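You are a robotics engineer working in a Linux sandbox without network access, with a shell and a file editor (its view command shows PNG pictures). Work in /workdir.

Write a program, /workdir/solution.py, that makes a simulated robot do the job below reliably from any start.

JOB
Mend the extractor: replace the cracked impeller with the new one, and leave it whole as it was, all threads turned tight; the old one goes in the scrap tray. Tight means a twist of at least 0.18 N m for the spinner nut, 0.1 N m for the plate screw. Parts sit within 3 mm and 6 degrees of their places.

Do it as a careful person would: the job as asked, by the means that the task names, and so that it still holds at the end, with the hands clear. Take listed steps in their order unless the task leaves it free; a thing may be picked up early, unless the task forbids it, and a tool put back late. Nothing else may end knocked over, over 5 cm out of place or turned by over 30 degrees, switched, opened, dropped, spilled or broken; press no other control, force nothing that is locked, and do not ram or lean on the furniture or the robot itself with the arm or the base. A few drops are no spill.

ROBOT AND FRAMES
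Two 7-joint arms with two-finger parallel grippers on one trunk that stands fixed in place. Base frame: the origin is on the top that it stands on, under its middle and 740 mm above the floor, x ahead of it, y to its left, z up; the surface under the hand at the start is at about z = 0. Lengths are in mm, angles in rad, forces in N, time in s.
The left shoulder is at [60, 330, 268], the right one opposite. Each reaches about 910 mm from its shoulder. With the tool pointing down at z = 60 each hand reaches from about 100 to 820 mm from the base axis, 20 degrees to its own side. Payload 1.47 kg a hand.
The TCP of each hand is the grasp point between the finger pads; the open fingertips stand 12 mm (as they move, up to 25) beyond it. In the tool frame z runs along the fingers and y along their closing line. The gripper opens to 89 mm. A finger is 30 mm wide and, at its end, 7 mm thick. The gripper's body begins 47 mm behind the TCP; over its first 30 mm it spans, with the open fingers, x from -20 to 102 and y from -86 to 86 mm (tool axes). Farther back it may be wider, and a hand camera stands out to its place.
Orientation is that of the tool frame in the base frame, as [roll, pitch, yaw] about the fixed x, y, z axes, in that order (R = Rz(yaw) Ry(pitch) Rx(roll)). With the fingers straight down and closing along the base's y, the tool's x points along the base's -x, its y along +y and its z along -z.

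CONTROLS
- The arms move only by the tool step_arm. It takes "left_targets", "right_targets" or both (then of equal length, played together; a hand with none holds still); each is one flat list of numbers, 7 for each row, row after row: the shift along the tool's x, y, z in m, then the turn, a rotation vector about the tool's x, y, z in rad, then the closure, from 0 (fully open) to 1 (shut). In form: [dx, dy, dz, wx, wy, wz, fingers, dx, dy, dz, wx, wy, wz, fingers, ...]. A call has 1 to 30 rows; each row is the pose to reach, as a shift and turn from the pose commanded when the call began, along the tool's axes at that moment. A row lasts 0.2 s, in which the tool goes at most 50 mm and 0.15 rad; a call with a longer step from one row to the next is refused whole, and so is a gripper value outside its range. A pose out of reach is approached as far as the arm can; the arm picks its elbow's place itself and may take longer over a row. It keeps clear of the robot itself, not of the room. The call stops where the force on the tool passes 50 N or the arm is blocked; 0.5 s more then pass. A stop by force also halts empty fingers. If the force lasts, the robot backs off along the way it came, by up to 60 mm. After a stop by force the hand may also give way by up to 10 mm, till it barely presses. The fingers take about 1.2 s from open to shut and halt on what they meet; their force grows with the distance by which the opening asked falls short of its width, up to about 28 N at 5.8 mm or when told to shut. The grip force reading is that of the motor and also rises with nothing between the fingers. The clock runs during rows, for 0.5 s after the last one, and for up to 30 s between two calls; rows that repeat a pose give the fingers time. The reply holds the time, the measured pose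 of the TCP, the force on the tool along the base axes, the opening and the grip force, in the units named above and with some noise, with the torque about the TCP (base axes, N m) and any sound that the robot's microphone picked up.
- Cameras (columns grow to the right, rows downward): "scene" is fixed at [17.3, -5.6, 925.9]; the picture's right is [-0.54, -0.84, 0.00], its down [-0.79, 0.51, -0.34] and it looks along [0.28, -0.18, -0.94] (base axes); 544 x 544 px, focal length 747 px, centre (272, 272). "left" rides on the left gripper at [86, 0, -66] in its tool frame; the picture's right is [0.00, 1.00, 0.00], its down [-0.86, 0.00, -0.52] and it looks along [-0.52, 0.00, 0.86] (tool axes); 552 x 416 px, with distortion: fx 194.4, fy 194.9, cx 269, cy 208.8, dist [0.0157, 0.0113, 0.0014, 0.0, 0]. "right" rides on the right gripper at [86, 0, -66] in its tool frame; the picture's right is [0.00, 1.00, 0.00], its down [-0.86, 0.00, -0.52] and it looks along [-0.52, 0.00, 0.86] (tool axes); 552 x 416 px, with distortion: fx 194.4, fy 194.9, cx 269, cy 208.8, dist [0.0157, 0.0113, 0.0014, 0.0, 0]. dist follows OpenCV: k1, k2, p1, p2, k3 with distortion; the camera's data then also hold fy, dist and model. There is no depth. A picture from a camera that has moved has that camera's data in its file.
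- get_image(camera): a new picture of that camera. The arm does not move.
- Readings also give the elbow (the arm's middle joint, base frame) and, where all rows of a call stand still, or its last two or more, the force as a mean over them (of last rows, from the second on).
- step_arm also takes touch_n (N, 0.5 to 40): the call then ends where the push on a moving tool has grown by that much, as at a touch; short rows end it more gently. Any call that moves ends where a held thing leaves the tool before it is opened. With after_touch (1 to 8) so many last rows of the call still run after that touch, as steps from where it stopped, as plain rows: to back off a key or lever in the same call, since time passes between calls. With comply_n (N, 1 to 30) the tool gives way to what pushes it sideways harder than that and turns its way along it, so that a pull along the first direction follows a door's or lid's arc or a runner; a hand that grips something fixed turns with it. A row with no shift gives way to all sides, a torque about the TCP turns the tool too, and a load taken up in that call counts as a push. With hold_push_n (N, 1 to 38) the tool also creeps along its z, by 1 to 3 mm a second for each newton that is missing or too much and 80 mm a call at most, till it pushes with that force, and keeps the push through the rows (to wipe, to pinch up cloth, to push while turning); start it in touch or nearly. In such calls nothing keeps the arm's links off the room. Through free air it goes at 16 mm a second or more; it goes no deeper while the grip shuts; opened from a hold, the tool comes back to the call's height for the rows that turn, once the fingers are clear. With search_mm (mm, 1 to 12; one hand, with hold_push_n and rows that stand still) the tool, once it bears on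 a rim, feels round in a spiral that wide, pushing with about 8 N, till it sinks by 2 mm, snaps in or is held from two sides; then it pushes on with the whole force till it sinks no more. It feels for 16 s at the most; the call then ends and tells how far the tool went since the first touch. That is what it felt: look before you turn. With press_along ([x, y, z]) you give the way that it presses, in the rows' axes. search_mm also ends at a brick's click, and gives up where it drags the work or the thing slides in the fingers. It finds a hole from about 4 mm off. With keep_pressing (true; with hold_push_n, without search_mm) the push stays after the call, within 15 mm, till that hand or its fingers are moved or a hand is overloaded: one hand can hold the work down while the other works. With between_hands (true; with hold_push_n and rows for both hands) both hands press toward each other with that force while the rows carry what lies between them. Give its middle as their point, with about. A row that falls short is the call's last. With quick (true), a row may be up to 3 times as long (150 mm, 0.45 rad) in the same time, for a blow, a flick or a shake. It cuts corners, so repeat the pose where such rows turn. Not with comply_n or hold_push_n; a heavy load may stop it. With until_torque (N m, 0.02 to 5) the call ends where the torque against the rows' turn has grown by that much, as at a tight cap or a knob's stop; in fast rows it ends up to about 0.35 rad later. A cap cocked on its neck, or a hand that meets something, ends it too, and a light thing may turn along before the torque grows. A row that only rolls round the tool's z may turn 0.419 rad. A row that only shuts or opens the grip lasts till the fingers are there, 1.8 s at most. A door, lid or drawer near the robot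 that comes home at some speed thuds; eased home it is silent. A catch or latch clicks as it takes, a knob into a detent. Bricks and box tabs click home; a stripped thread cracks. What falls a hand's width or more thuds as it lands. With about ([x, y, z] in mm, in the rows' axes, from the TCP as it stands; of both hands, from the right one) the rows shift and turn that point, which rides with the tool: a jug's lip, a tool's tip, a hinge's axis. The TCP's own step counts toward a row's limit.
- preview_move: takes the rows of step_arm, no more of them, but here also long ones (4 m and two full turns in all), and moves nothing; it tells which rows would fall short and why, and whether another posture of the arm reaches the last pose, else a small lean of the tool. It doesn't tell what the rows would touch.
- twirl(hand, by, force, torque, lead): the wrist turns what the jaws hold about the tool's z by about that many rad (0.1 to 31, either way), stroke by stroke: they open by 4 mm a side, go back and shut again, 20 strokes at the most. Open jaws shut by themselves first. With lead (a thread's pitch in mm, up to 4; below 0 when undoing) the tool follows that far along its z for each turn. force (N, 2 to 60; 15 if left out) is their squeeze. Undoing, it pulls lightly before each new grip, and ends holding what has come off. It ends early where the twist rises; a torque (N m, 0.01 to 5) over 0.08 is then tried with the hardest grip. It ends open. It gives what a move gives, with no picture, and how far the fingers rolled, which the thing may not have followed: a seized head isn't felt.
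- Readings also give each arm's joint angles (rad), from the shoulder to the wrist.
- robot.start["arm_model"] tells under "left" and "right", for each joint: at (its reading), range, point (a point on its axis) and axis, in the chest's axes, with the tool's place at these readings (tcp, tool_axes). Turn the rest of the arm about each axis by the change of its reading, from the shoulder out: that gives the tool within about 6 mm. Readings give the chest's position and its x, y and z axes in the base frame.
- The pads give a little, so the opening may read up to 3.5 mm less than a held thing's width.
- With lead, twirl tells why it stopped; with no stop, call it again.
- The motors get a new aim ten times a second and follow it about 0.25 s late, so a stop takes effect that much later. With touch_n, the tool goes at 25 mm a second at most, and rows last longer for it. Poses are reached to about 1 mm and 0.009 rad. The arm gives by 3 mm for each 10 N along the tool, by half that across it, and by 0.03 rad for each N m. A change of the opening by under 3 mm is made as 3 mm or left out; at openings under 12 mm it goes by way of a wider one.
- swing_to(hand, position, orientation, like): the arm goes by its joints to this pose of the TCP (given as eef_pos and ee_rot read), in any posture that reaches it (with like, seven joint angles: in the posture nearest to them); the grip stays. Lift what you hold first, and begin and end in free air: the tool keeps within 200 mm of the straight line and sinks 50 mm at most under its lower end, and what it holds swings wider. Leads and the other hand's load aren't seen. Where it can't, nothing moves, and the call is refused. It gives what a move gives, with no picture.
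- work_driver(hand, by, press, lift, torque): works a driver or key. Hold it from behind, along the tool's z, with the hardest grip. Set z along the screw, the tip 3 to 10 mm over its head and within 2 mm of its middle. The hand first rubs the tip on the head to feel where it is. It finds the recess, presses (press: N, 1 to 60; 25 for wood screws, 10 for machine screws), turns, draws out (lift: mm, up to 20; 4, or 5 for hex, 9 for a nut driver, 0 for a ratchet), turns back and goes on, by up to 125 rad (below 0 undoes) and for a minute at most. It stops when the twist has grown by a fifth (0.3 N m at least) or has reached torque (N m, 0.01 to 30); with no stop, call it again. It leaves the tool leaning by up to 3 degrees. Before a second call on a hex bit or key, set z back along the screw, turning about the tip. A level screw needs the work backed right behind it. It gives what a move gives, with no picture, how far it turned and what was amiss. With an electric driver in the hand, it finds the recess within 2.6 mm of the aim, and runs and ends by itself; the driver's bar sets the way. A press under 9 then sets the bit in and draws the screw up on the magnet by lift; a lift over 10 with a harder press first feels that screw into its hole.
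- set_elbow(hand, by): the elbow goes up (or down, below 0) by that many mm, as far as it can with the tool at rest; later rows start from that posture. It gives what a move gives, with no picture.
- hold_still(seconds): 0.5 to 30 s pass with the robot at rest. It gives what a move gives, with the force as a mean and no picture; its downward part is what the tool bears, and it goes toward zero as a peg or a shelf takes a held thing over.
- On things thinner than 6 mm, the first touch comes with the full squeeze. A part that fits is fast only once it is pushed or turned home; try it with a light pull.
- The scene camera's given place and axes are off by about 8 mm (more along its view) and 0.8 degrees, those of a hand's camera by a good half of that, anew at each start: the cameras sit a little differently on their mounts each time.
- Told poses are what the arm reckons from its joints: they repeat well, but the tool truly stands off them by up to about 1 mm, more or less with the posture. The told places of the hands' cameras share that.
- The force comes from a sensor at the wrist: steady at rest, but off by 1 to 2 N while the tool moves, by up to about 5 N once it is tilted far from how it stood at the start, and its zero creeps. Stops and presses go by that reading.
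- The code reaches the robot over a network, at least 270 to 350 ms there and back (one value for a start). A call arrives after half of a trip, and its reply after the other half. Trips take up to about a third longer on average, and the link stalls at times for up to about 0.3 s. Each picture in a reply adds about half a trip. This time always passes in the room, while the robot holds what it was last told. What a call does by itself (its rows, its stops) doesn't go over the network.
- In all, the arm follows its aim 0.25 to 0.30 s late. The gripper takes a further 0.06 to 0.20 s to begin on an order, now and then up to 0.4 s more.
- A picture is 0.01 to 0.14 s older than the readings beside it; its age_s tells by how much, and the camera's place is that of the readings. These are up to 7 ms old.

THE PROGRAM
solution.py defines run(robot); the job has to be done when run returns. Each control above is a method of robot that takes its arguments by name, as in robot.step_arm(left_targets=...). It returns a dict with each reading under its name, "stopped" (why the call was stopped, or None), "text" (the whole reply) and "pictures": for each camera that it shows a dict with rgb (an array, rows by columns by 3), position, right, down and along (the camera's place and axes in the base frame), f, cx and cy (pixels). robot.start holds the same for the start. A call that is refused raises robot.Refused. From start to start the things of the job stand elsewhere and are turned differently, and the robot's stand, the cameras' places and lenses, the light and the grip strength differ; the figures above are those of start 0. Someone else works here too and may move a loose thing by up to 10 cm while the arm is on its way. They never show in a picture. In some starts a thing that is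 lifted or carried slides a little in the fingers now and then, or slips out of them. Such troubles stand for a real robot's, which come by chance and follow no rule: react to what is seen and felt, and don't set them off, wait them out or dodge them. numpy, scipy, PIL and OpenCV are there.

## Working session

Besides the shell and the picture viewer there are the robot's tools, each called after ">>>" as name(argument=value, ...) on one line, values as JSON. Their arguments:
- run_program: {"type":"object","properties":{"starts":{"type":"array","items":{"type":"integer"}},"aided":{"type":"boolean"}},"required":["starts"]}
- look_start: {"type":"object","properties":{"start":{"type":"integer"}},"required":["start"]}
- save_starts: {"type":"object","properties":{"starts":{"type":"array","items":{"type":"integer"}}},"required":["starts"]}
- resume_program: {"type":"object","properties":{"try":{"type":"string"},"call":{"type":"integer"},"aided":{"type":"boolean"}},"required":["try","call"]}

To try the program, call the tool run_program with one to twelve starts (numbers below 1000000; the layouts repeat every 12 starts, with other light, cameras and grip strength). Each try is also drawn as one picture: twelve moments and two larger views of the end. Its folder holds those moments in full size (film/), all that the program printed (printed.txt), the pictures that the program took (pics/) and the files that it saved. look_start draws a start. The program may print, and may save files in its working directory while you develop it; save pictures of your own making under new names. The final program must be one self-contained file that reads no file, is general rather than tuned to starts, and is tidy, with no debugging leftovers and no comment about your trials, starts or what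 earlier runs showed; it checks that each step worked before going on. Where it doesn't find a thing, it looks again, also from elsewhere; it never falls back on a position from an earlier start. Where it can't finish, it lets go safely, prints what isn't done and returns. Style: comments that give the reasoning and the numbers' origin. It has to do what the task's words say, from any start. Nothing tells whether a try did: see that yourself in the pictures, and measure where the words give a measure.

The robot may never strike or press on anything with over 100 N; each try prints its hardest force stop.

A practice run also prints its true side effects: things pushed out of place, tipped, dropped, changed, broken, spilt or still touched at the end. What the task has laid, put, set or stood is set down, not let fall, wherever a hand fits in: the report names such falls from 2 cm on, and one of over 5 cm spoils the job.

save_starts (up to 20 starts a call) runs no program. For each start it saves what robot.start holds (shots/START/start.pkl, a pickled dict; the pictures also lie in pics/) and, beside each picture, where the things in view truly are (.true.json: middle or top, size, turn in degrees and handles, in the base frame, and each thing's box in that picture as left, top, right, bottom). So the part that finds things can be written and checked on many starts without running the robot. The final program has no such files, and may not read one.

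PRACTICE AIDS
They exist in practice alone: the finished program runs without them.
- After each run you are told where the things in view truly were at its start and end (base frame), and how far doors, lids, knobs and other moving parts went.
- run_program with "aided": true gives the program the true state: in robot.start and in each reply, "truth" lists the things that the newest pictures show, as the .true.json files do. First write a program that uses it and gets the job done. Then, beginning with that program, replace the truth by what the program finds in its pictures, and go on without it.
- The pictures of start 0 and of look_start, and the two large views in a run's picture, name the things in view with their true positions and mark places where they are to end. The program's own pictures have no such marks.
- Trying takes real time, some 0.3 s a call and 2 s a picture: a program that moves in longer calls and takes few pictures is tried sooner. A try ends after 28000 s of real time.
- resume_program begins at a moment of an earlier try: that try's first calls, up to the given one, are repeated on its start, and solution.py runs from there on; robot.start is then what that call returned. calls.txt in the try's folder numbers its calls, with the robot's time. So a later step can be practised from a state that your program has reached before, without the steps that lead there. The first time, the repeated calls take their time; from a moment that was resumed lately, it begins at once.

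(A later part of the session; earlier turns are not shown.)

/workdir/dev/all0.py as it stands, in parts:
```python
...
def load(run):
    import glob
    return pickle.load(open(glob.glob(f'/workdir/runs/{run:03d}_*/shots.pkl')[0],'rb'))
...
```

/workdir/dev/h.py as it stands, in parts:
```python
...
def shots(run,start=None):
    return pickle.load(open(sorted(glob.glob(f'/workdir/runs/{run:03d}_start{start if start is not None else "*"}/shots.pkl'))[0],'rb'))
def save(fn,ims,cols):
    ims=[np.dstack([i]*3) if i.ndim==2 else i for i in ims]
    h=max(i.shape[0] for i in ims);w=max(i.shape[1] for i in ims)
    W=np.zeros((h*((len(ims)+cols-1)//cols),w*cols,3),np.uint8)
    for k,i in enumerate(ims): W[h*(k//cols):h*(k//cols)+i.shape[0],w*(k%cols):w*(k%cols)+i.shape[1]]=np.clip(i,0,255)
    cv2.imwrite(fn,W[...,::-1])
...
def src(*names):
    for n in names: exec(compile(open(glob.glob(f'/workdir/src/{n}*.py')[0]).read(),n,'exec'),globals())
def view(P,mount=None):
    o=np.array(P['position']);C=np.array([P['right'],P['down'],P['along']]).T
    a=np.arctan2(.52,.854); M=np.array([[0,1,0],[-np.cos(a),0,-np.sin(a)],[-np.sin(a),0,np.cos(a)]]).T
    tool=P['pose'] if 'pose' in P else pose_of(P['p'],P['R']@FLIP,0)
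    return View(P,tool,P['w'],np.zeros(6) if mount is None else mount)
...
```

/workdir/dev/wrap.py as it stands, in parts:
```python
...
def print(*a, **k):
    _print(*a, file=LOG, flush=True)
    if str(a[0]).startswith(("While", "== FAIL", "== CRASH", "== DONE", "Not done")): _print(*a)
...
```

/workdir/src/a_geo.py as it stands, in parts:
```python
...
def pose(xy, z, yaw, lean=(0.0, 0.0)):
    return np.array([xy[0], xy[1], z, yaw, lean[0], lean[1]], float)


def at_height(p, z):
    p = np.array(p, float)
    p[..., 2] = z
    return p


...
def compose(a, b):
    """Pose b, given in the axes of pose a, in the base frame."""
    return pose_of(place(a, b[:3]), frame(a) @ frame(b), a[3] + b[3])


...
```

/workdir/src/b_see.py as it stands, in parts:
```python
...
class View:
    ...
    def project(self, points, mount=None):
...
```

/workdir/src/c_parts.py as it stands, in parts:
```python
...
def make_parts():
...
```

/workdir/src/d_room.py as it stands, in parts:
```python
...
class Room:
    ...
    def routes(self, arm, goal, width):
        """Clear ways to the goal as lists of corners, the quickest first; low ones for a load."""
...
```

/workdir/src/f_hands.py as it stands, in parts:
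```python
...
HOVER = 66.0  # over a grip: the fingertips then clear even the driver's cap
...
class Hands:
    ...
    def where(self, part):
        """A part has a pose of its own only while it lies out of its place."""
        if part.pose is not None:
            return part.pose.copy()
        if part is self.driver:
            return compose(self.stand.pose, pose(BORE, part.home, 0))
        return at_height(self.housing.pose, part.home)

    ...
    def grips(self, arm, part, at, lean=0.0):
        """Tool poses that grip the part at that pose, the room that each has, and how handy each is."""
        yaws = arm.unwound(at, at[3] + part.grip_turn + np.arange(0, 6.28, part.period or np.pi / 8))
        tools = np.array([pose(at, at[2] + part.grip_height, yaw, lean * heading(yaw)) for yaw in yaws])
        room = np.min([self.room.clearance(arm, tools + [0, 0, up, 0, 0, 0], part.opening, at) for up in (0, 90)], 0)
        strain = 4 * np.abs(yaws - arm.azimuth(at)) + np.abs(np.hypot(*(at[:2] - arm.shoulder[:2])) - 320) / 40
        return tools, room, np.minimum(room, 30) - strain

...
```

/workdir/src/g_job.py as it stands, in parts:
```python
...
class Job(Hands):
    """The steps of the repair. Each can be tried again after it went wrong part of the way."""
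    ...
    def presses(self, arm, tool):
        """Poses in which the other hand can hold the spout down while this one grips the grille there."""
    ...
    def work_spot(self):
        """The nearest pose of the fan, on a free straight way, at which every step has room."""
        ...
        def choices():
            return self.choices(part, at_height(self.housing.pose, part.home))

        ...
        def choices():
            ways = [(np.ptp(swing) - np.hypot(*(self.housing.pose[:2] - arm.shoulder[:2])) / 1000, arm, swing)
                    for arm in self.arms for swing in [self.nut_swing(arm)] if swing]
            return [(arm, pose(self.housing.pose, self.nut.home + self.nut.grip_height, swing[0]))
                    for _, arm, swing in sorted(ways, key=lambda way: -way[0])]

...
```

View /workdir/v1.png

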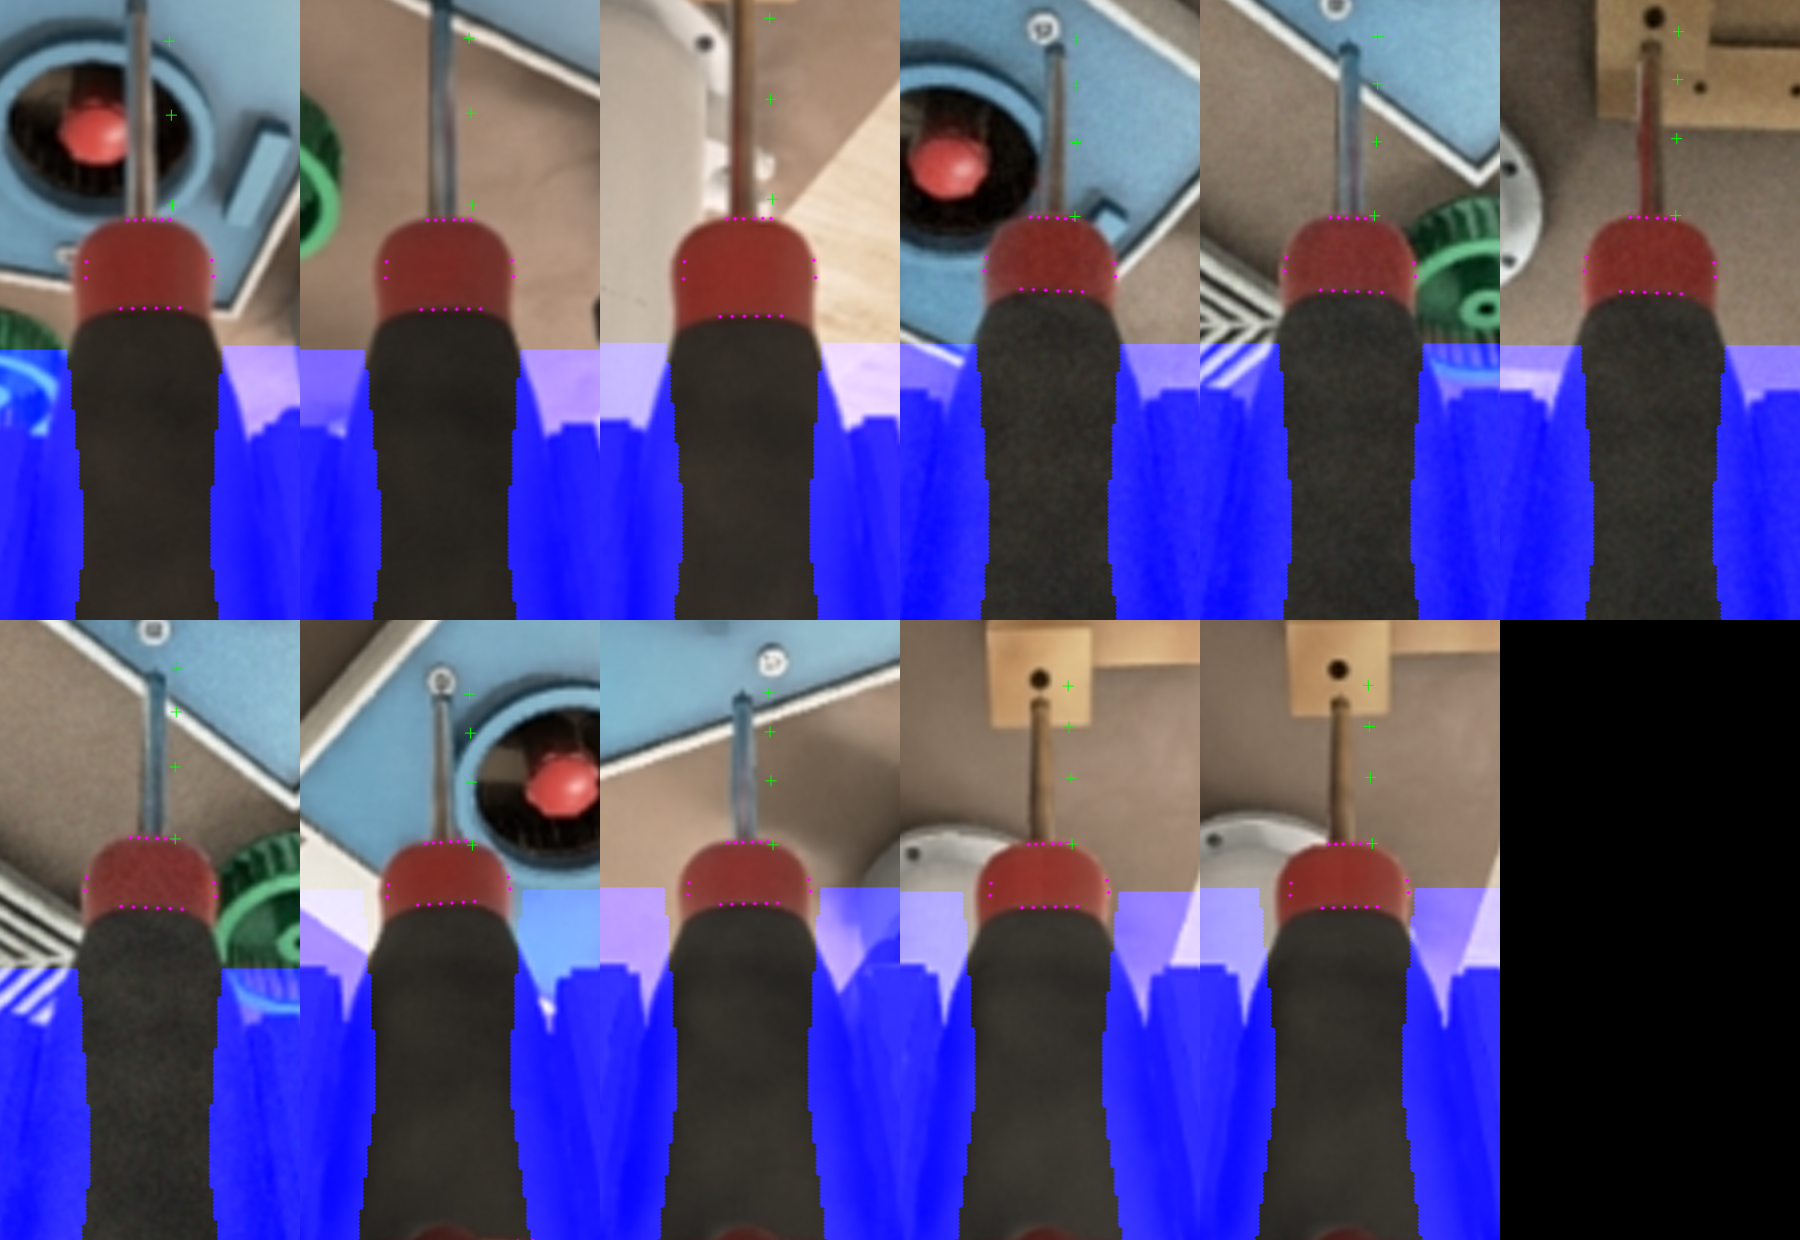

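```bash
cd /workdir && ls -l --time-style=full-iso runs/034_start*/log.txt runs/034_start41/solution.py | awk '{print $7,$9}'; echo; sed -n '/== STEP 2/,$p' runs/034_start40/log.txt | cut -c1-260 | sed -n 8,18p; echo; grep -v "travel" runs/034_start42/log.txt | cut -c1-200 | head -50
```

```text
14:23:11.005484306 runs/034_start36/log.txt
14:25:58.738586480 runs/034_start37/log.txt
14:27:13.213494522 runs/034_start38/log.txt
14:33:27.582311138 runs/034_start39/log.txt
14:23:49.966396685 runs/034_start40/log.txt
14:40:51.436390707 runs/034_start41/log.txt
14:20:35.659625766 runs/034_start41/solution.py
14:24:36.688490494 runs/034_start42/log.txt
14:21:53.645481043 runs/034_start43/log.txt
14:33:17.552140684 runs/034_start44/log.txt
14:25:00.378599518 runs/034_start45/log.txt
14:22:23.931902459 runs/034_start46/log.txt
14:25:13.901910141 runs/034_start47/log.txt

  #52 t90 l grip n1  (254.1 -59.2 101.2 y-38.5 l0.1,-0.1) F[-2.6  1.4  3. ] Mz0.06 w42.0  
While taking off the grille: the other hand doesn't get to the spout.
  #53 t91 l free_hands n1  (254.1 -59.2 101.2 y-38.5 l0.1,-0.1) F[-0.9  0.2  0.2] Mz-0.05 w42.0  
  #54 t93 r free_hands n1  (300.5 -330.6 389.3 y25.7 l0.1,-0.1) F[ 0.  -0.4  0.4] Mz-0.02 w88.8  
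  #55 t94 l free_hands n6 t5 (254.1 -58.7 100.9 y-38.5 l0.1,-0.1) F[-1.2  2.3  1. ] Mz0.00 w42.0 row 3 (left hand): the force on the tool changed by as much as w 
  #56 t95 l free_hands n1  (254.1 -58.7 100.9 y-38.5 l0.1,-0.1) F[-2.   3.4  5.2] Mz0.05 w42.0  
  #57 t97 l grip n1  (254.1 -58.7 100.9 y-38.5 l0.1,-0.1) F[-0.3 -0.1  0.1] Mz0.01 w62.0  
  #58 t99 l release n5  (253.7 -59.0 165.5 y-38.5 l-0.0,-0.0) F[-0.1 -0.2 -0.1] Mz0.00 w62.0  
  #60 t103 l travel n14  (300.0 330.7 389.1 y-25.8 l0.0,0.0) F[-0.4 -0.2 -0.1] Mz0.00 w62.0  
  #62 t107 l travel n14  (255.0 -60.6 166.3 y-38.8 l0.0,0.2) F[-0.3 -0.2  0.1] Mz0.00 w62.0  
    search grille (254.7 -57.8 57.7 y51.6 l0.0,0.0) 0.70

== STEP 0 finding the things at call 0 cpu 0
  #1 t1 l survey n1  (390.5 35.2 329.4 y-179.9 l-0.0,0.0) F[ 0.1 -0.2 -0.1] Mz0.03 w88.8  
  #2 t2 r survey n1  (343.9 -408.6 334.9 y-180.0 l0.0,-0.0) F[-0.1  0.1  0. ] Mz0.00 w88.8  
    search grille (180.0 -45.0 57.7 y55.0 l0.0,0.0) 0.70
    search new impeller (216.2 232.2 0.0 y0.0 l0.0,0.0) 0.83
    search tray (276.0 -272.0 0.0 y96.3 l0.0,0.0) 0.82
    search grille (177.5 -45.0 47.7 y55.0 l0.0,0.0) 0.39
    search grille (180.0 -45.0 52.7 y55.0 l0.0,0.0) 0.53
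    search grille (180.0 -42.5 57.7 y55.0 l0.0,0.0) 0.72
    search grille (180.0 -42.5 62.7 y55.0 l0.0,0.0) 0.61
    search grille (165.0 -42.5 67.7 y55.0 l0.0,0.0) 0.45
    fit[4] grille x1 (179.8 -41.5 61.9 y54.1 l0.0,0.0) share 0.96 moved 4.3 err [4.75 3.46] dyaw 0.1 true z [58.0, 89.0] tilt 0
    search grille (174.8 -41.5 47.7 y55.0 l0.0,0.0) 0.21
    search grille (174.8 -41.5 52.7 y55.0 l0.0,0.0) 0.55
    search grille (172.3 -41.5 57.7 y55.0 l0.0,0.0) 0.74
    search grille (172.3 -41.5 62.7 y55.0 l0.0,0.0) 0.63
    search grille (154.8 -44.0 67.7 y55.0 l0.0,0.0) 0.38
    fit[5] grille x1 (171.7 -41.4 61.3 y54.0 l0.0,0.0) share 0.91 moved 3.7 err [-3.33  3.58] dyaw 0.0 true z [58.0, 89.0] tilt 0
    search grille (174.2 -48.9 47.7 y51.6 l0.0,0.0) 0.20
    search grille (176.7 -48.9 52.7 y55.0 l0.0,0.0) 0.52
    search grille (176.7 -48.9 57.7 y55.0 l0.0,0.0) 0.73
    search grille (179.2 -48.9 62.7 y55.0 l0.0,0.0) 0.59
    search grille (181.7 -66.4 67.7 y55.0 l0.0,0.0) 0.38
    fit[8] grille x1 (178.3 -50.0 61.8 y54.1 l0.0,0.0) share 0.97 moved 4.5 err [ 3.3 -5. ] dyaw 0.1 true z [58.0, 89.0] tilt 0
    fit[8] grille x3 (175.4 -45.3 57.7 y54.1 l0.0,0.0) share 0.95 moved 5.5 err [ 0.42 -0.27] dyaw 0.1 true z [58.0, 89.0] tilt 0
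    fit[8] grille x5 (175.4 -45.2 57.7 y53.9 l0.0,0.0) share 0.91 moved 0.1 err [ 0.37 -0.16] dyaw -0.1 true z [58.0, 89.0] tilt 0
    search grille (167.9 -55.2 47.7 y55.0 l0.0,0.0) 0.57
    search grille (157.9 -50.2 52.7 y55.0 l0.0,0.0) 0.46
    search grille (177.9 -65.2 57.7 y55.0 l0.0,0.0) 0.25
    search grille (110.4 -127.7 62.7 y55.0 l0.0,0.0) 0.22
    search grille (177.9 -60.2 67.7 y55.0 l0.0,0.0) 0.42
    fit[9] grille x1 (167.6 -55.3 47.5 y53.9 l0.0,0.0) share 0.81 moved 0.3 err [ -7.4  -10.25] dyaw -0.1 true z [58.0, 89.0] tilt 0
    search grille (177.6 -47.8 47.7 y55.0 l0.0,0.0) 0.60
    search grille (162.6 -50.3 52.7 y55.0 l0.0,0.0) 0.37
    search grille (145.1 -57.8 57.7 y58.4 l0.0,0.0) 0.13
    search grille (190.1 -45.3 62.7 y55.0 l0.0,0.0) 0.39
    search grille (185.1 -52.8 67.7 y55.0 l0.0,0.0) 0.50
    fit[10] grille x1 (176.5 -47.6 46.5 y53.9 l0.0,0.0) share 0.94 moved 1.7 err [ 1.47 -2.6 ] dyaw -0.1 true z [58.0, 89.0] tilt 0
    search grille (176.5 -45.1 47.7 y55.0 l0.0,0.0) 0.61
    search grille (176.5 -60.1 52.7 y55.0 l0.0,0.0) 0.40
    search grille (159.0 -47.6 57.7 y55.0 l0.0,0.0) 0.13
    search grille (161.5 -47.6 62.7 y55.0 l0.0,0.0) 0.39
    search grille (161.5 -47.6 67.7 y55.0 l0.0,0.0) 0.54
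    fit[13] grille x1 (176.1 -44.3 46.6 y53.9 l0.0,0.0) share 0.93 moved 1.4 err [1.14 0.68] dyaw -0.1 true z [58.0, 89.0] tilt 0
    fit[13] grille x3 (177.4 -47.1 57.7 y34.6 l0.0,0.0) share 0.65 moved 3.1 err [ 2.38 -2.11] dyaw -19.4 true z [58.0, 89.0] tilt 0
    fit[13] grille x5 (178.0 -48.0 57.7 y26.6 l0.0,0.0) share 0.53 moved 1.1 err [ 3.03 -2.96] dyaw -27.4 true z [58.0, 89.0] tilt 0
While finding the things: the left camera's pictures of the grille don't agree.
  #47 t75 l free_hands n1  (176.7 -47.6 239.7 y-170.3 l-0.1,0.0) F[-0.1  0.2 -0.4] Mz0.01 w88.8  
  #48 t76 r free_hands n1  (300.3 -330.3 389.9 y25.5 l-0.1,-0.2) F[ 0.2 -0.1 -0.4] Mz0.00 w88.8  
  #51 t82 l survey n1  (299.8 330.6 389.9 y-25.9 l-0.2,0.2) F[ 0.   0.1 -0.5] Mz0.01 w88.8  
```

```bash
cd /workdir && sed -n '/== STEP 3/,$p' runs/034_start38/log.txt | cut -c1-200 | grep -v align | head -24; echo; tail -32 runs/034_start44/log.txt | cut -c1-170 | grep -v screws; grep -h -B4 "heard: pop" runs/034_start*/log.txt | cut -c1-150
```

```text
== STEP 3 undoing the plate screws at call 90 cpu 12
  #92 t172 r travel n9  (114.4 -424.3 250.4 y-89.6 l0.2,-17.1) F[-0.3  0.7  0. ] Mz-0.02 w55.2  
      screws [([162.0, -42.0, 51.0], [42.0, 60.0], 0), ([190.0, -161.0, 51.0], [42.0, 60.0], 0)]
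    search stand (87.0 -454.6 0.0 y89.4 l0.0,0.0) 0.64
    fit[17] stand x1 (87.8 -455.3 0.0 y-89.0 l0.0,0.0) share 0.85 moved 2.4 err [0.8  1.66] dyaw 0.0 true z [0.0, 85.0] tilt 0
    fit[17] stand x1 (87.8 -455.3 0.0 y-89.0 l0.0,0.0) share 0.85 moved 1.1 err [0.8  1.66] dyaw 0.0 true z [0.0, 85.0] tilt 0
  #97 t180 r fetch n14 t5 (114.6 -422.0 184.0 y-88.8 l0.5,-17.4) F[-0.1  0.7  0.3] Mz0.00 w55.2  
  #98 t182 r grip n1  (114.6 -422.0 184.1 y-88.8 l0.5,-17.3) F[-0.5  0.7  0.5] Mz-0.02 w33.9  
  #99 t184 r grip n1  (114.6 -422.0 184.1 y-88.8 l0.5,-17.3) F[-0.4  0.8  0.4] Mz-0.01 w54.9  
  #100 t186 r fetch n7  (114.5 -422.1 250.4 y-88.8 l0.4,-17.3) F[-0.4  0.6 -0.1] Mz-0.03 w54.9  
  #102 t188 r travel n3  (114.5 -422.0 250.1 y-88.8 l0.5,-17.3) F[-0.5  0.7  0.1] Mz-0.03 w54.9  
      screws [([162.0, -42.0, 51.0], [42.0, 60.0], 0), ([190.0, -161.0, 51.0], [42.0, 60.0], 0)]
    search stand (87.8 -455.3 0.0 y89.4 l0.0,0.0) 0.67
    fit[18] stand x1 (87.8 -455.3 0.0 y-89.0 l0.0,0.0) share 0.88 moved 0.0 err [0.78 1.67] dyaw 1.0 true z [0.0, 85.0] tilt 0
    fit[18] stand x1 (87.8 -455.3 0.0 y-89.0 l0.0,0.0) share 0.88 moved 0.0 err [0.78 1.67] dyaw 1.0 true z [0.0, 85.0] tilt 0
  #107 t196 r fetch n14 t5 (114.8 -421.6 183.9 y-89.3 l0.2,-16.9) F[-0.4  0.8  0.5] Mz-0.02 w54.9  
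  #108 t198 r grip n1  (114.8 -421.7 184.1 y-89.3 l0.2,-16.8) F[-0.5  0.6  0.7] Mz-0.03 w33.9  
  #109 t200 r grip n1  (114.8 -421.7 184.0 y-89.3 l0.2,-16.8) F[-0.3  0.7  0.6] Mz-0.02 w54.9  
  #110 t202 r fetch n7  (115.0 -422.4 250.1 y-88.8 l0.4,-17.1) F[-0.3  0.6  0.4] Mz-0.01 w54.9  
  #112 t204 r travel n3  (114.9 -422.3 249.7 y-88.8 l0.5,-17.2) F[-0.3  0.8  0.4] Mz-0.01 w54.9  
      screws [([162.0, -42.0, 51.0], [42.0, 60.0], 0), ([190.0, -161.0, 51.0], [42.0, 60.0], 0)]
    search stand (87.8 -455.3 0.0 y89.4 l0.0,0.0) 0.65
    fit[19] stand x1 (87.8 -455.0 0.0 y-88.9 l0.0,0.0) share 0.88 moved 0.3 err [0.8  1.98] dyaw 1.1 true z [0.0, 85.0] tilt 0
    fit[19] stand x1 (87.8 -455.0 0.0 y-89.0 l0.0,0.0) share 0.88 moved 0.3 err [0.81 1.98] dyaw 1.0 true z [0.0, 85.0] tilt 0

  #219 t424 r lower n10 t3 (46.2 -511.4 222.0 y-81.4 l0.3,-2.4) F[ 0.6  0.6 -0.4] Mz-0.01 w31.6 row 2 (right hand): the force on the tool changed by as much as  
  #220 t429 r wiggle n18 h3 (45.8 -512.3 219.1 y-81.4 l0.3,-2.3) F[0.9 0.6 1.1] Mz-0.01 w31.6  
  #221 t430 r lower n9 t3 (45.7 -512.5 219.2 y-81.4 l0.4,-2.4) F[1.  0.8 0.9] Mz0.00 w31.6 row 2 (right hand): the force on the tool changed by as much as  
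  #222 t434 r wiggle n18 h3 (46.0 -512.4 218.4 y-81.4 l0.4,-2.3) F[0.8 0.4 1. ] Mz-0.01 w31.6  
  #223 t436 r lower n9 t3 (46.1 -512.5 218.5 y-81.4 l0.4,-2.4) F[0.5 0.5 1.1] Mz-0.01 w31.6 row 2 (right hand): the force on the tool changed by as much as  
  #224 t440 r wiggle n18 h3 (45.9 -512.8 218.0 y-81.4 l0.4,-2.3) F[0.8 0.4 0.8] Mz-0.01 w31.6  
  #225 t441 r lower n9 t3 (45.7 -512.3 217.9 y-81.4 l0.4,-2.3) F[0.6 0.5 1.1] Mz0.00 w31.6 row 2 (right hand): the force on the tool changed by as much as  
  #226 t442 l free_hands n1  (299.8 330.4 387.9 y-25.8 l0.1,0.2) F[ 0.   0.7 -0.2] Mz-0.01 w0.0  
  #227 t443 r free_hands n1  (45.7 -512.2 218.5 y-81.4 l0.4,-2.3) F[ 0.5  0.4 -0.5] Mz0.00 w31.6  
  #228 t448 r free_hands n20  (45.7 -512.5 276.6 y-81.4 l0.4,-2.3) F[ 0.8  0.5 -0.6] Mz0.00 w31.6  
  #230 t450 r travel n3  (45.7 -512.5 276.5 y-81.4 l0.4,-2.3) F[ 0.5  0.4 -0.6] Mz-0.01 w31.6  
    search stand (20.0 -539.3 0.0 y96.3 l0.0,0.0) 0.63
    fit[26] stand x1 (20.1 -540.9 0.0 y-83.9 l0.0,0.0) share 1.00 moved 1.6 err [-3.92  2.1 ] dyaw -4.9 true z [0.0, 85.0] tilt 0
    fit[26] stand x1 (20.1 -540.9 0.0 y-83.9 l0.0,0.0) share 1.00 moved 1.6 err [-3.92  2.1 ] dyaw -4.9 true z [0.0, 85.0] tilt 0
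    fit[27] driver x1 (43.1 -506.1 99.7 y-84.5 l0.0,0.7) share 0.90 moved 0.5 err [-1.85  7.18] dyaw 7.5 true z [106.0, 311.0] tilt 89
    fit[27] driver x1 (43.0 -506.0 99.8 y-84.5 l0.0,0.6) share 0.90 moved 6.4 err [-1.9   7.13] dyaw 7.5 true z [106.0, 311.0] tilt 89
    fit[27] driver x1 (43.2 -506.3 99.4 y-84.5 l-0.0,0.9) share 0.90 moved 5.4 err [-1.88  7.34] dyaw 7.5 true z [106.0, 311.0] tilt 89
  #233 t452 r align n3  (46.4 -513.7 266.7 y-80.9 l0.3,-2.9) F[ 0.6  0.5 -0.6] Mz0.00 w31.6  
  #234 t456 r lower n21 t3 (46.4 -513.8 226.6 y-80.9 l0.3,-2.9) F[0.3 0.6 0. ] Mz0.00 w31.6 row 12 (right hand): the force on the tool changed by as much as 
  #235 t460 r wiggle n18 h3 (46.2 -513.6 224.2 y-80.9 l0.1,-2.7) F[0.8 0.9 2.5] Mz0.00 w31.6  
  #236 t461 r lower n10 t3 (46.3 -513.4 223.7 y-80.9 l0.1,-2.7) F[ 0.7  0.7 -0.2] Mz0.00 w31.6 row 2 (right hand): the force on the tool changed by as much as  
  #237 t466 r wiggle n18 h3 (46.8 -513.6 223.7 y-80.9 l0.2,-2.9) F[1.2 0.5 0.7] Mz0.00 w31.6  
  #238 t467 r lower n10 t3 (46.9 -513.7 223.8 y-80.9 l0.3,-3.0) F[0.7 0.9 0.7] Mz0.00 w31.6 row 2 (right hand): the force on the tool changed by as much as  
  #239 t471 r wiggle n18 h3 (46.4 -513.9 223.5 y-80.9 l0.2,-3.0) F[0.9 1.  0.9] Mz-0.01 w31.6  
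  #240 t473 r lower n10 t3 (46.5 -513.9 223.4 y-80.9 l0.3,-3.0) F[0.7 0.7 0.6] Mz-0.01 w31.6 row 2 (right hand): the force on the tool changed by as much as  
  #241 t477 r wiggle n18 h3 (46.6 -514.2 222.3 y-80.9 l0.1,-2.6) F[1.3 0.9 2.3] Mz0.00 w31.6  
  #242 t478 r lower n10 t3 (46.8 -514.4 222.1 y-80.9 l0.2,-2.8) F[0.9 0.7 0.6] Mz-0.01 w31.6 row 2 (right hand): the force on the tool changed by as much as  
While freeing the hands: the driver doesn't go into its place.
  #74 t133 l travel n15  (308.6 -91.7 134.8 y-40.9 l22.3,5.2) F[1.  0.1 0. ] Mz0.00 w0.0  
  #75 t137 l take_off_grille n15 t4 (285.3 -96.6 78.7 y-40.9 l22.2,5.3) F[ 1.1 -0.1  1.7] Mz0.00 w0.0 row 15 (left hand): the force on the tool change
  #76 t139 l take_off_grille n4 h15 (285.5 -96.8 78.0 y-41.1 l22.2,5.4) F[-2.2  6.1 15.6] Mz-0.02 w0.0  
  #77 t140 r take_off_grille n2  (175.2 -101.1 100.5 y103.3 l0.2,0.2) F[ 2.9  0.2 -3.3] Mz-0.09 w42.0  
  #78 t141 r take_off_grille n2  (175.3 -100.3 106.8 y103.5 l0.1,0.1) F[ 0.   0.1 -0.6] Mz0.01 w42.0  heard: pop
--
  #57 t101 r take_off_grille n15 t4 (271.2 -174.8 78.6 y47.4 l22.9,-2.6) F[ 0.  -1.   1.4] Mz-0.03 w0.0 row 15 (right hand): the force on the tool cha
  #58 t102 r take_off_grille n4 h15 (271.2 -175.0 77.9 y47.6 l23.1,-2.8) F[-5.3 -3.5 15.7] Mz0.02 w0.0  
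  #59 t104 l take_off_grille n2  (166.2 -139.4 101.1 y-186.8 l0.3,-0.2) F[ 1.7 -2.4 -5.7] Mz-0.03 w42.0  
  #60 t105 l take_off_grille n2  (166.7 -139.0 101.3 y-186.8 l0.6,-0.3) F[ 3.1 -2.9 -9.4] Mz-0.09 w42.0  
  #61 t106 l take_off_grille n2  (165.8 -139.9 109.3 y-186.7 l0.1,-0.3) F[-0.1  0.3 -0.5] Mz0.00 w42.0  heard: pop
--
  #57 t95 r take_off_grille n15 t4 (311.0 -109.1 75.1 y69.5 l29.3,-11.1) F[-0.5 -0.4  1.3] Mz0.00 w0.0 row 15 (right hand): the force on the tool chan
  #58 t97 r take_off_grille n4 h15 (311.1 -109.1 73.6 y69.5 l29.5,-11.1) F[-3.4 -1.7 15.3] Mz-0.02 w0.0  
  #59 t98 l take_off_grille n2  (214.8 -49.8 100.9 y-110.5 l-0.5,0.2) F[ 1.4 -4.1 -8.9] Mz-0.02 w41.9  
  #60 t99 l take_off_grille n2  (215.3 -48.6 101.8 y-110.5 l-0.1,0.0) F[  4.6  -4.1 -14.4] Mz-0.08 w41.9  
  #61 t101 l take_off_grille n2  (214.5 -49.5 109.8 y-110.6 l-0.5,0.2) F[-0.7 -0.1 -1.3] Mz0.00 w41.9  heard: pop
--
  #59 t106 l take_off_grille n15 t4 (288.5 -81.7 79.1 y-13.6 l17.1,14.8) F[0.3 0.  0.9] Mz0.00 w0.0 row 15 (left hand): the force on the tool changed 
  #60 t107 l take_off_grille n4 h15 (288.7 -81.8 78.0 y-13.8 l16.9,15.0) F[-3.4  5.  16. ] Mz0.00 w0.0  
  #61 t109 r take_off_grille n2  (191.5 -136.3 100.9 y131.9 l-0.0,0.4) F[ 3.4  2.3 -7.7] Mz0.16 w43.5  
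  #62 t110 r take_off_grille n2  (191.0 -137.0 101.8 y132.1 l0.3,0.5) F[  4.5   3.6 -12.7] Mz0.25 w43.2  
  #63 t112 r take_off_grille n2  (191.5 -135.2 109.8 y131.7 l-0.2,0.2) F[ 0.2  0.4 -0.6] Mz-0.01 w42.0  heard: pop
```

```bash
cd /workdir && cat > dev/e30.py <<'P'
import sys; sys.path.insert(0,'/workdir/dev')
import h; from h import *
src('a','b','c','d'); globals().update(vars(h))
drv=make_parts()[-1]
ims=[]
for st in (38,39,41,44):
    S=shots(34,st)
    for i,P in enumerate(S):
        t=[t for t in P['truth'] or [] if t['name']=='cross screwdriver']
        if t and P['step']==3: print(st,i,P['load'],round(P['w'],1),t[0]['centre'],t[0]['yaw'],t[0]['tilt'],t[0].get('size'))
    L=[(i,P) for i,P in enumerate(S) if P['load'] is None and P['step']==3]
    for i,P in L[:3]:
        v=view(P,P['mount']); c=v.project(v.tool[:3]-[0,0,50])
        ims.append(cv2.resize(cv2.getRectSubPix(P['rgb'],(110,130),(float(c[0]),float(c[1])-15)),None,fx=3,fy=3,interpolation=cv2.INTER_CUBIC))
save('v1.png',ims,5)
P
python3 dev/e30.py; grep -h "grip n1" runs/034_start44/log.txt | tail -3 | cut -c1-120; sed -n '/== STEP 1/,$p' runs/034_start43/log.txt | cut -c1-250 | head -8;  sed -n '/== STEP 1/,$p' runs/034_start46/log.txt | cut -c1-250 | head -8
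```

```text
38 17 None 55.2 [113.0, -427.0, 114.0] -114.0 87 [204.0, 34.0, 31.0]
38 18 None 54.9 [112.0, -429.0, 114.0] -114.0 88 [204.0, 34.0, 31.0]
38 19 None 54.9 [113.0, -429.0, 114.0] -123.0 87 [204.0, 34.0, 31.0]
38 20 None 54.9 [112.0, -429.0, 114.0] -119.0 88 [204.0, 34.0, 31.0]
38 21 None 54.9 [113.0, -429.0, 114.0] -126.0 88 [204.0, 34.0, 31.0]
38 22 None 54.9 [112.0, -429.0, 114.0] -119.0 88 [204.0, 34.0, 31.0]
38 23 None 54.9 [113.0, -429.0, 114.0] -125.0 88 [204.0, 34.0, 31.0]
38 24 None 54.9 [113.0, -429.0, 114.0] -124.0 88 [204.0, 34.0, 31.0]
38 25 None 54.9 [113.0, -429.0, 114.0] -122.0 88 [204.0, 34.0, 31.0]
38 26 None 54.9 [113.0, -429.0, 114.0] -125.0 88 [204.0, 34.0, 31.0]
38 27 None 54.9 [113.0, -429.0, 114.0] -128.0 87 [204.0, 34.0, 31.0]
38 28 None 54.9 [113.0, -429.0, 114.0] -122.0 88 [204.0, 34.0, 31.0]
39 16 None 55.2 [61.0, -460.0, 114.0] -66.0 87 [204.0, 34.0, 31.0]
39 17 driver 31.6 [160.0, -207.0, 181.0] -71.0 87 [204.0, 34.0, 31.0]
39 18 driver 31.6 [160.0, -207.0, 181.0] -71.0 87 [204.0, 34.0, 31.0]
39 19 driver 31.6 [177.0, -84.0, 179.0] -119.0 90 [204.0, 34.0, 31.0]
39 20 driver 31.6 [177.0, -84.0, 179.0] -118.0 90 [204.0, 34.0, 31.0]
39 21 driver 31.6 [64.0, -465.0, 205.0] -67.0 88 [204.0, 34.0, 31.0]
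39 22 driver 31.6 [64.0, -465.0, 205.0] -67.0 88 [204.0, 34.0, 31.0]
41 16 None 55.1 [196.0, -435.0, 114.0] -89.0 87 [204.0, 34.0, 31.0]
41 17 None 55.1 [196.0, -435.0, 114.0] -89.0 87 [204.0, 34.0, 31.0]
41 18 driver 30.0 [188.0, -110.0, 180.0] -165.0 85 [204.0, 34.0, 31.0]
41 19 driver 30.0 [188.0, -110.0, 180.0] -165.0 85 [204.0, 34.0, 31.0]
41 20 driver 29.7 [227.0, 8.0, 180.0] 180.0 86 [204.0, 34.0, 31.0]
41 21 driver 29.7 [227.0, 8.0, 180.0] 180.0 86 [204.0, 34.0, 31.0]
41 22 driver 29.7 [197.0, -433.0, 202.0] -103.0 87 [204.0, 34.0, 31.0]
41 23 driver 29.7 [197.0, -433.0, 202.0] -103.0 87 [204.0, 34.0, 31.0]
41 24 None 54.8 [198.0, -432.0, 114.0] -106.0 86 [204.0, 34.0, 31.0]
41 25 driver 30.0 [232.0, 8.0, 180.0] -180.0 86 [204.0, 34.0, 31.0]
41 26 driver 30.0 [232.0, 8.0, 180.0] -179.0 86 [204.0, 34.0, 31.0]
41 27 driver 29.7 [198.0, -430.0, 202.0] -102.0 87 [204.0, 34.0, 31.0]
41 28 driver 29.7 [198.0, -430.0, 202.0] -102.0 87 [204.0, 34.0, 31.0]
41 29 None 54.8 [198.0, -430.0, 114.0] -106.0 87 [204.0, 34.0, 31.0]
41 30 driver 29.7 [236.0, 3.0, 180.0] 178.0 86 [204.0, 34.0, 31.0]
41 31 driver 29.7 [226.0, 0.0, 180.0] 179.0 86 [204.0, 34.0, 31.0]
41 32 driver 29.7 [226.0, 0.0, 180.0] 179.0 86 [204.0, 34.0, 31.0]
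41 33 driver 29.7 [198.0, -429.0, 201.0] -94.0 87 [204.0, 34.0, 31.0]
41 34 driver 29.7 [198.0, -429.0, 201.0] -94.0 87 [204.0, 34.0, 31.0]
44 16 None 55.1 [45.0, -507.0, 114.0] -82.0 86 [204.0, 34.0, 31.0]
44 17 None 55.1 [45.0, -507.0, 114.0] -82.0 86 [204.0, 34.0, 31.0]
44 18 None 54.8 [43.0, -507.0, 114.0] -72.0 86 [204.0, 34.0, 31.0]
44 19 None 54.8 [43.0, -507.0, 114.0] -71.0 86 [204.0, 34.0, 31.0]
44 20 driver 32.5 [231.0, -186.0, 181.0] -87.0 86 [204.0, 34.0, 31.0]
44 21 driver 32.5 [231.0, -186.0, 181.0] -87.0 86 [204.0, 34.0, 31.0]
44 22 driver 31.9 [158.0, -90.0, 180.0] -72.0 87 [204.0, 34.0, 31.0]
44 23 driver 31.9 [158.0, -90.0, 181.0] -72.0 87 [204.0, 34.0, 31.0]
44 24 driver 31.6 [45.0, -508.0, 201.0] -86.0 87 [204.0, 34.0, 31.0]
44 25 driver 31.6 [45.0, -508.0, 201.0] -86.0 87 [204.0, 34.0, 31.0]
44 26 driver 31.6 [45.0, -512.0, 208.0] -92.0 89 [204.0, 34.0, 31.0]
44 27 driver 31.6 [45.0, -512.0, 208.0] -92.0 89 [204.0, 34.0, 31.0]
  #95 t169 r grip n1  (43.4 -504.0 184.6 y-84.0 l0.5,-0.1) F[ 0.3 -0.2  0.5] Mz0.00 w32.8  
  #96 t170 r grip n1  (43.4 -504.0 184.5 y-84.0 l0.5,-0.1) F[0.1 0.2 0.3] Mz0.00 w54.8  
  #103 t182 r grip n1  (44.1 -503.8 183.9 y-84.1 l0.1,0.0) F[0.2 0.  0.7] Mz0.00 w32.5  
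== STEP 1 making room to work at call 34 cpu 11
While making room to work: no hand can reach the grille.
  #35 t74 l free_hands n1  (300.3 329.8 390.5 y-25.9 l0.1,-0.4) F[ 0.1  0.2 -0.1] Mz0.01 w88.9  
  #36 t76 r free_hands n1  (168.9 157.2 239.6 y-8.6 l0.1,0.4) F[ 0.2 -0.4 -0.2] Mz0.01 w88.9  
  #38 t80 r travel n16  (300.6 -330.5 389.2 y26.0 l0.2,-0.1) F[ 0.3 -0.2 -0.1] Mz0.00 w88.9  
While making room to work: no hand can reach the grille.
  #39 t82 l free_hands n1  (300.3 329.8 390.5 y-25.9 l0.1,-0.4) F[0.  0.1 0. ] Mz0.01 w88.9  
  #40 t83 r free_hands n1  (300.6 -330.3 389.2 y26.0 l0.2,-0.1) F[ 0.3  0.  -0.1] Mz0.00 w88.9  
== STEP 1 making room to work at call 34 cpu 10
While making room to work: no hand can reach the grille.
  #35 t69 l free_hands n1  (177.2 -154.8 149.7 y-53.5 l-0.0,-0.1) F[-0.2  0.1  0.2] Mz0.00 w88.8  
  #36 t70 r free_hands n1  (299.4 -330.4 389.5 y25.4 l0.1,0.1) F[0.1 0.  0.1] Mz-0.01 w88.8  
  #37 t72 l free_hands n7  (176.7 -154.8 215.8 y-53.5 l-0.0,-0.1) F[0.  0.2 0.3] Mz0.00 w88.8  
  #39 t76 l travel n16  (300.8 329.9 390.1 y-25.9 l0.1,0.1) F[ 0.1 -0.1  0.4] Mz0.01 w88.8  
While making room to work: no hand can reach the grille.
  #40 t78 l free_hands n1  (300.8 329.7 390.0 y-26.0 l0.1,0.1) F[0.1 0.  0.1] Mz0.00 w88.8  
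```

View /workdir/v1.png

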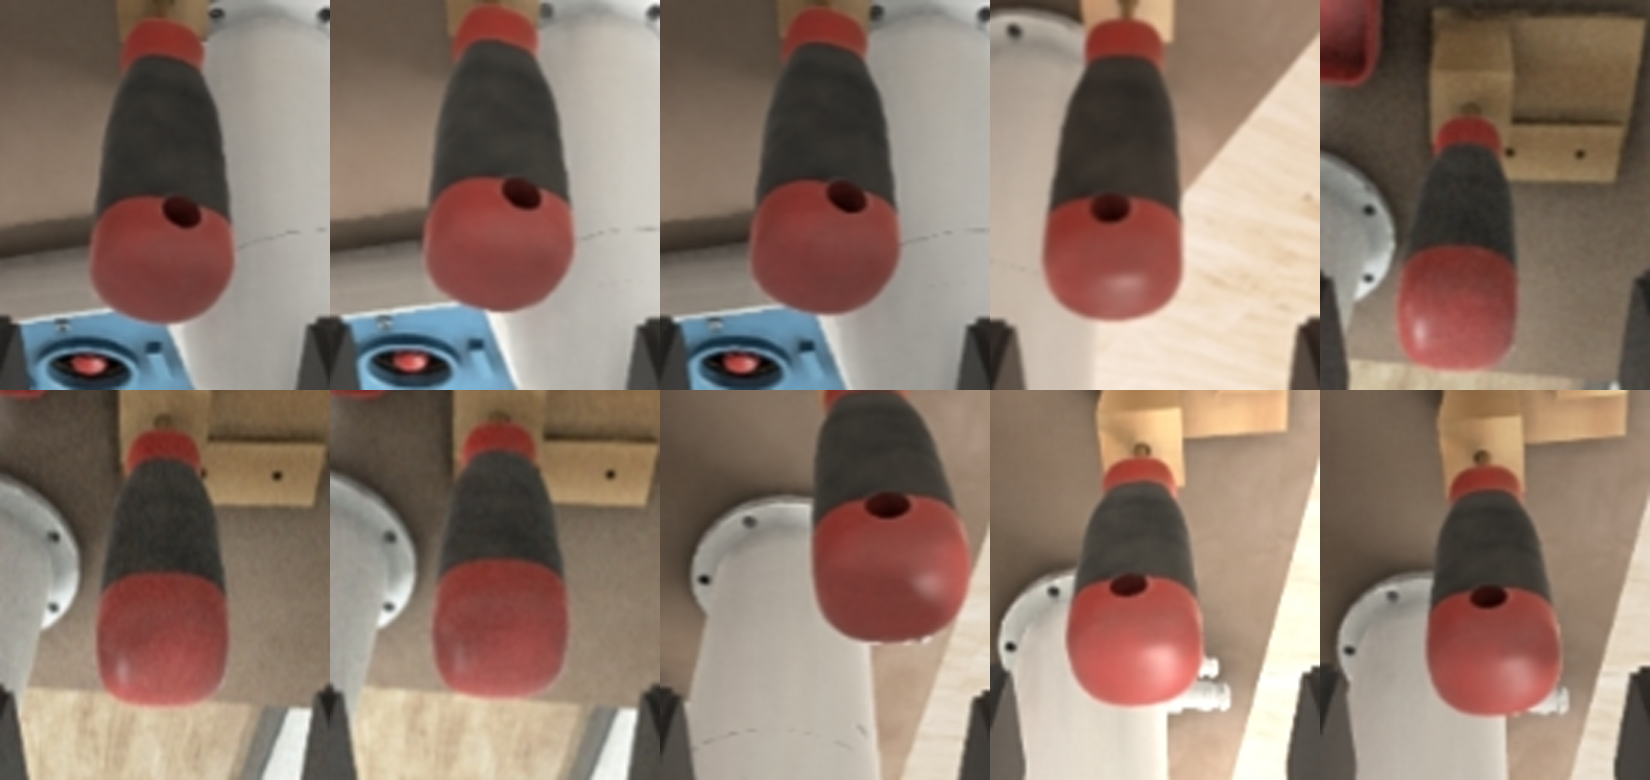

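```bash
cd /workdir && ls shots | head -3; cat >> dev/h.py <<'P'
class Stub:
    class Refused(Exception): pass
    def __init__(s): s.start=pickle.load(open(sorted(glob.glob('/workdir/shots/*/start.pkl'))[0],'rb'))
def offjob(run,start,k='end'):
    job=Job(Stub()); S=pickle.loads(pickle.load(open(f'/workdir/runs/{run:03d}_start{start}/snaps.pkl','rb'))[k][1])
    for p in job.room.parts: p.pose=S['parts'].get(p.name)
    for a in job.arms:
        d=S['arms'][a.name]; a.mount[:]=d['mount']; a.aim=a.rest.copy(); a.opening=89
    job.room.easel,job.room.table,job.room.sides=S['room']; vars(job).update(S['job']); return job
P
cat > dev/e31.py <<'P'
import sys; sys.path.insert(0,'/workdir/dev')
import h; from h import *
src(*'abcdefg'); globals().update(vars(h))
for st in (43,46):
    job=offjob(34,st,1); t=time.time(); goal=job.work_spot(); print(st,job.housing.pose,goal,time.time()-t)
    for arm in job.arms:
        for lean in (0,.3,.5):
            tools,room,merit=job.grips(arm,job.grille,job.where(job.grille),lean); print(arm.name,lean,np.degrees(tools[:,3]).round(),room, job.grips(arm,job.grille,at_height(goal,57.7),lean)[1])
job=offjob(34,40,2)
for arm,tool in job.choices(job.grille):
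    P=job.presses(arm,tool); print(arm.name,tool,[(round(m,1),p.round(2)[3:]) for m,p in P][:3])
    arm.aim=tool; arm.reply=dict(arm.reply,**{arm.name+'_grip_width':42})
    for m,p in P[:3]:
        print('   ',len(list(islice(job.room.routes(arm.other,compose(p,pose((0,0),HOVER,0)),89),2))),len(list(islice(job.room.routes(arm.other,compose(p,pose((0,0),HOVER,0)),0),2))))
    arm.aim=arm.rest
P
python3 dev/e31.py
```

```text
0
1
10
43 [ 67.8  160.09   0.     4.61   0.     0.  ] [107.8  140.09   0.     4.61   0.     0.  ] 0.8201439380645752
left 0 [ -96.   -6.   84. -186.] [-41.28 -41.28 -41.28 -41.28] [-21.61 -21.61 -21.61 -21.61]
left 0.3 [ -96.   -6.   84. -186.] [ 10.76 -21.16 -87.24 -40.28] [ 18.14  10.64 -80.41 -35.97]
left 0.5 [ -96.   -6.   84. -186.] [ -10.9     2.53 -114.58  -27.31] [ 13.71  18.59 -95.25 -33.63]
right 0 [264.  -6.  84. 174.] [-17.6  -34.61 -60.85 -34.61] [ 12.    -0.08 -19.06  -0.08]
right 0.3 [264.  -6.  84. 174.] [ 10.76 -22.9  -66.94 -36.67] [ 16.05  14.66 -28.74 -13.81]
right 0.5 [264.  -6.  84. 174.] [-10.9  -14.76 -82.29 -36.23] [ 13.71  18.59 -43.48 -18.8 ]
46 [  72.35 -154.31    0.      4.76    0.      0.  ] [ 132.35 -154.31    0.      4.76    0.      0.  ] 0.9339144229888916
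left 0 [ -87.    3. -267. -177.] [-59.36 -28.75 -11.58 -28.75] [-4.    4.3   9.53  4.3 ]
left 0.3 [ -87.    3. -267. -177.] [-61.38 -18.03   9.34 -30.54] [-21.12  18.14  18.14 -14.29]
left 0.5 [ -87.    3. -267. -177.] [-80.57 -11.4  -11.71 -38.6 ] [-28.56  18.59  18.59 -23.27]
right 0 [-87.   3.  93. 183.] [-37.04 -37.04 -37.04 -37.04] [-26.4 -26.4 -26.4 -26.4]
right 0.3 [-87.   3.  93. 183.] [-82.94 -18.85   9.34 -34.27] [-80.43  10.92  18.14 -46.41]
right 0.5 [-87.   3.  93. 183.] [-119.44    3.6   -11.71  -20.41] [-95.72  18.59  18.59 -47.83]
right [254.68 -60.15 100.7    0.9    0.     0.  ] [(np.float64(3.1), array([-1.62, -0.31,  0.25])), (np.float64(1.2), array([-2.24, -0.31,  0.25])), (np.float64(0.1), array([ 0.27, -0.31,  0.25]))]
    2 2
    2 2
    2 2
left [254.68 -60.15 100.7   -0.67   0.    -0.  ] [(np.float64(13.1), array([ 0.9 , -0.43,  0.34])), (np.float64(13.1), array([ 1.52, -0.43,  0.34])), (np.float64(11.2), array([ 0.27, -0.43,  0.34]))]
    0 0
    0 0
    0 0
right [254.68 -60.15 100.7    2.47  -0.     0.  ] []
right [254.68 -60.15 100.7   -0.67   0.    -0.  ] [(np.float64(3.1), array([-1.62, -0.31,  0.25])), (np.float64(1.2), array([-2.24, -0.31,  0.25])), (np.float64(0.1), array([ 0.27, -0.31,  0.25]))]
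    2 2
    2 2
    2 2
left [254.68 -60.15 100.7   -2.24  -0.    -0.  ] [(np.float64(13.1), array([ 0.9 , -0.43,  0.34])), (np.float64(13.1), array([ 1.52, -0.43,  0.34])), (np.float64(11.2), array([ 0.27, -0.43,  0.34]))]
    0 0
    0 0
    0 0
left [254.68 -60.15 100.7    0.9    0.     0.  ] [(np.float64(13.1), array([ 0.9 , -0.43,  0.34])), (np.float64(13.1), array([ 1.52, -0.43,  0.34])), (np.float64(11.2), array([ 0.27, -0.43,  0.34]))]
    0 0
    0 0
    0 0
left [254.68 -60.15 100.7   -3.82  -0.     0.  ] [(np.float64(-3.9), array([ 1.52, -0.43,  0.34])), (np.float64(-11.6), array([-1.62, -0.43,  0.34]))]
    0 0
    0 0
right [254.68 -60.15 100.7    4.04  -0.    -0.  ] [(np.float64(3.1), array([-1.62, -0.31,  0.25])), (np.float64(1.2), array([-2.24, -0.31,  0.25])), (np.float64(0.1), array([ 0.27, -0.31,  0.25]))]
    2 2
    2 2
    2 2
```

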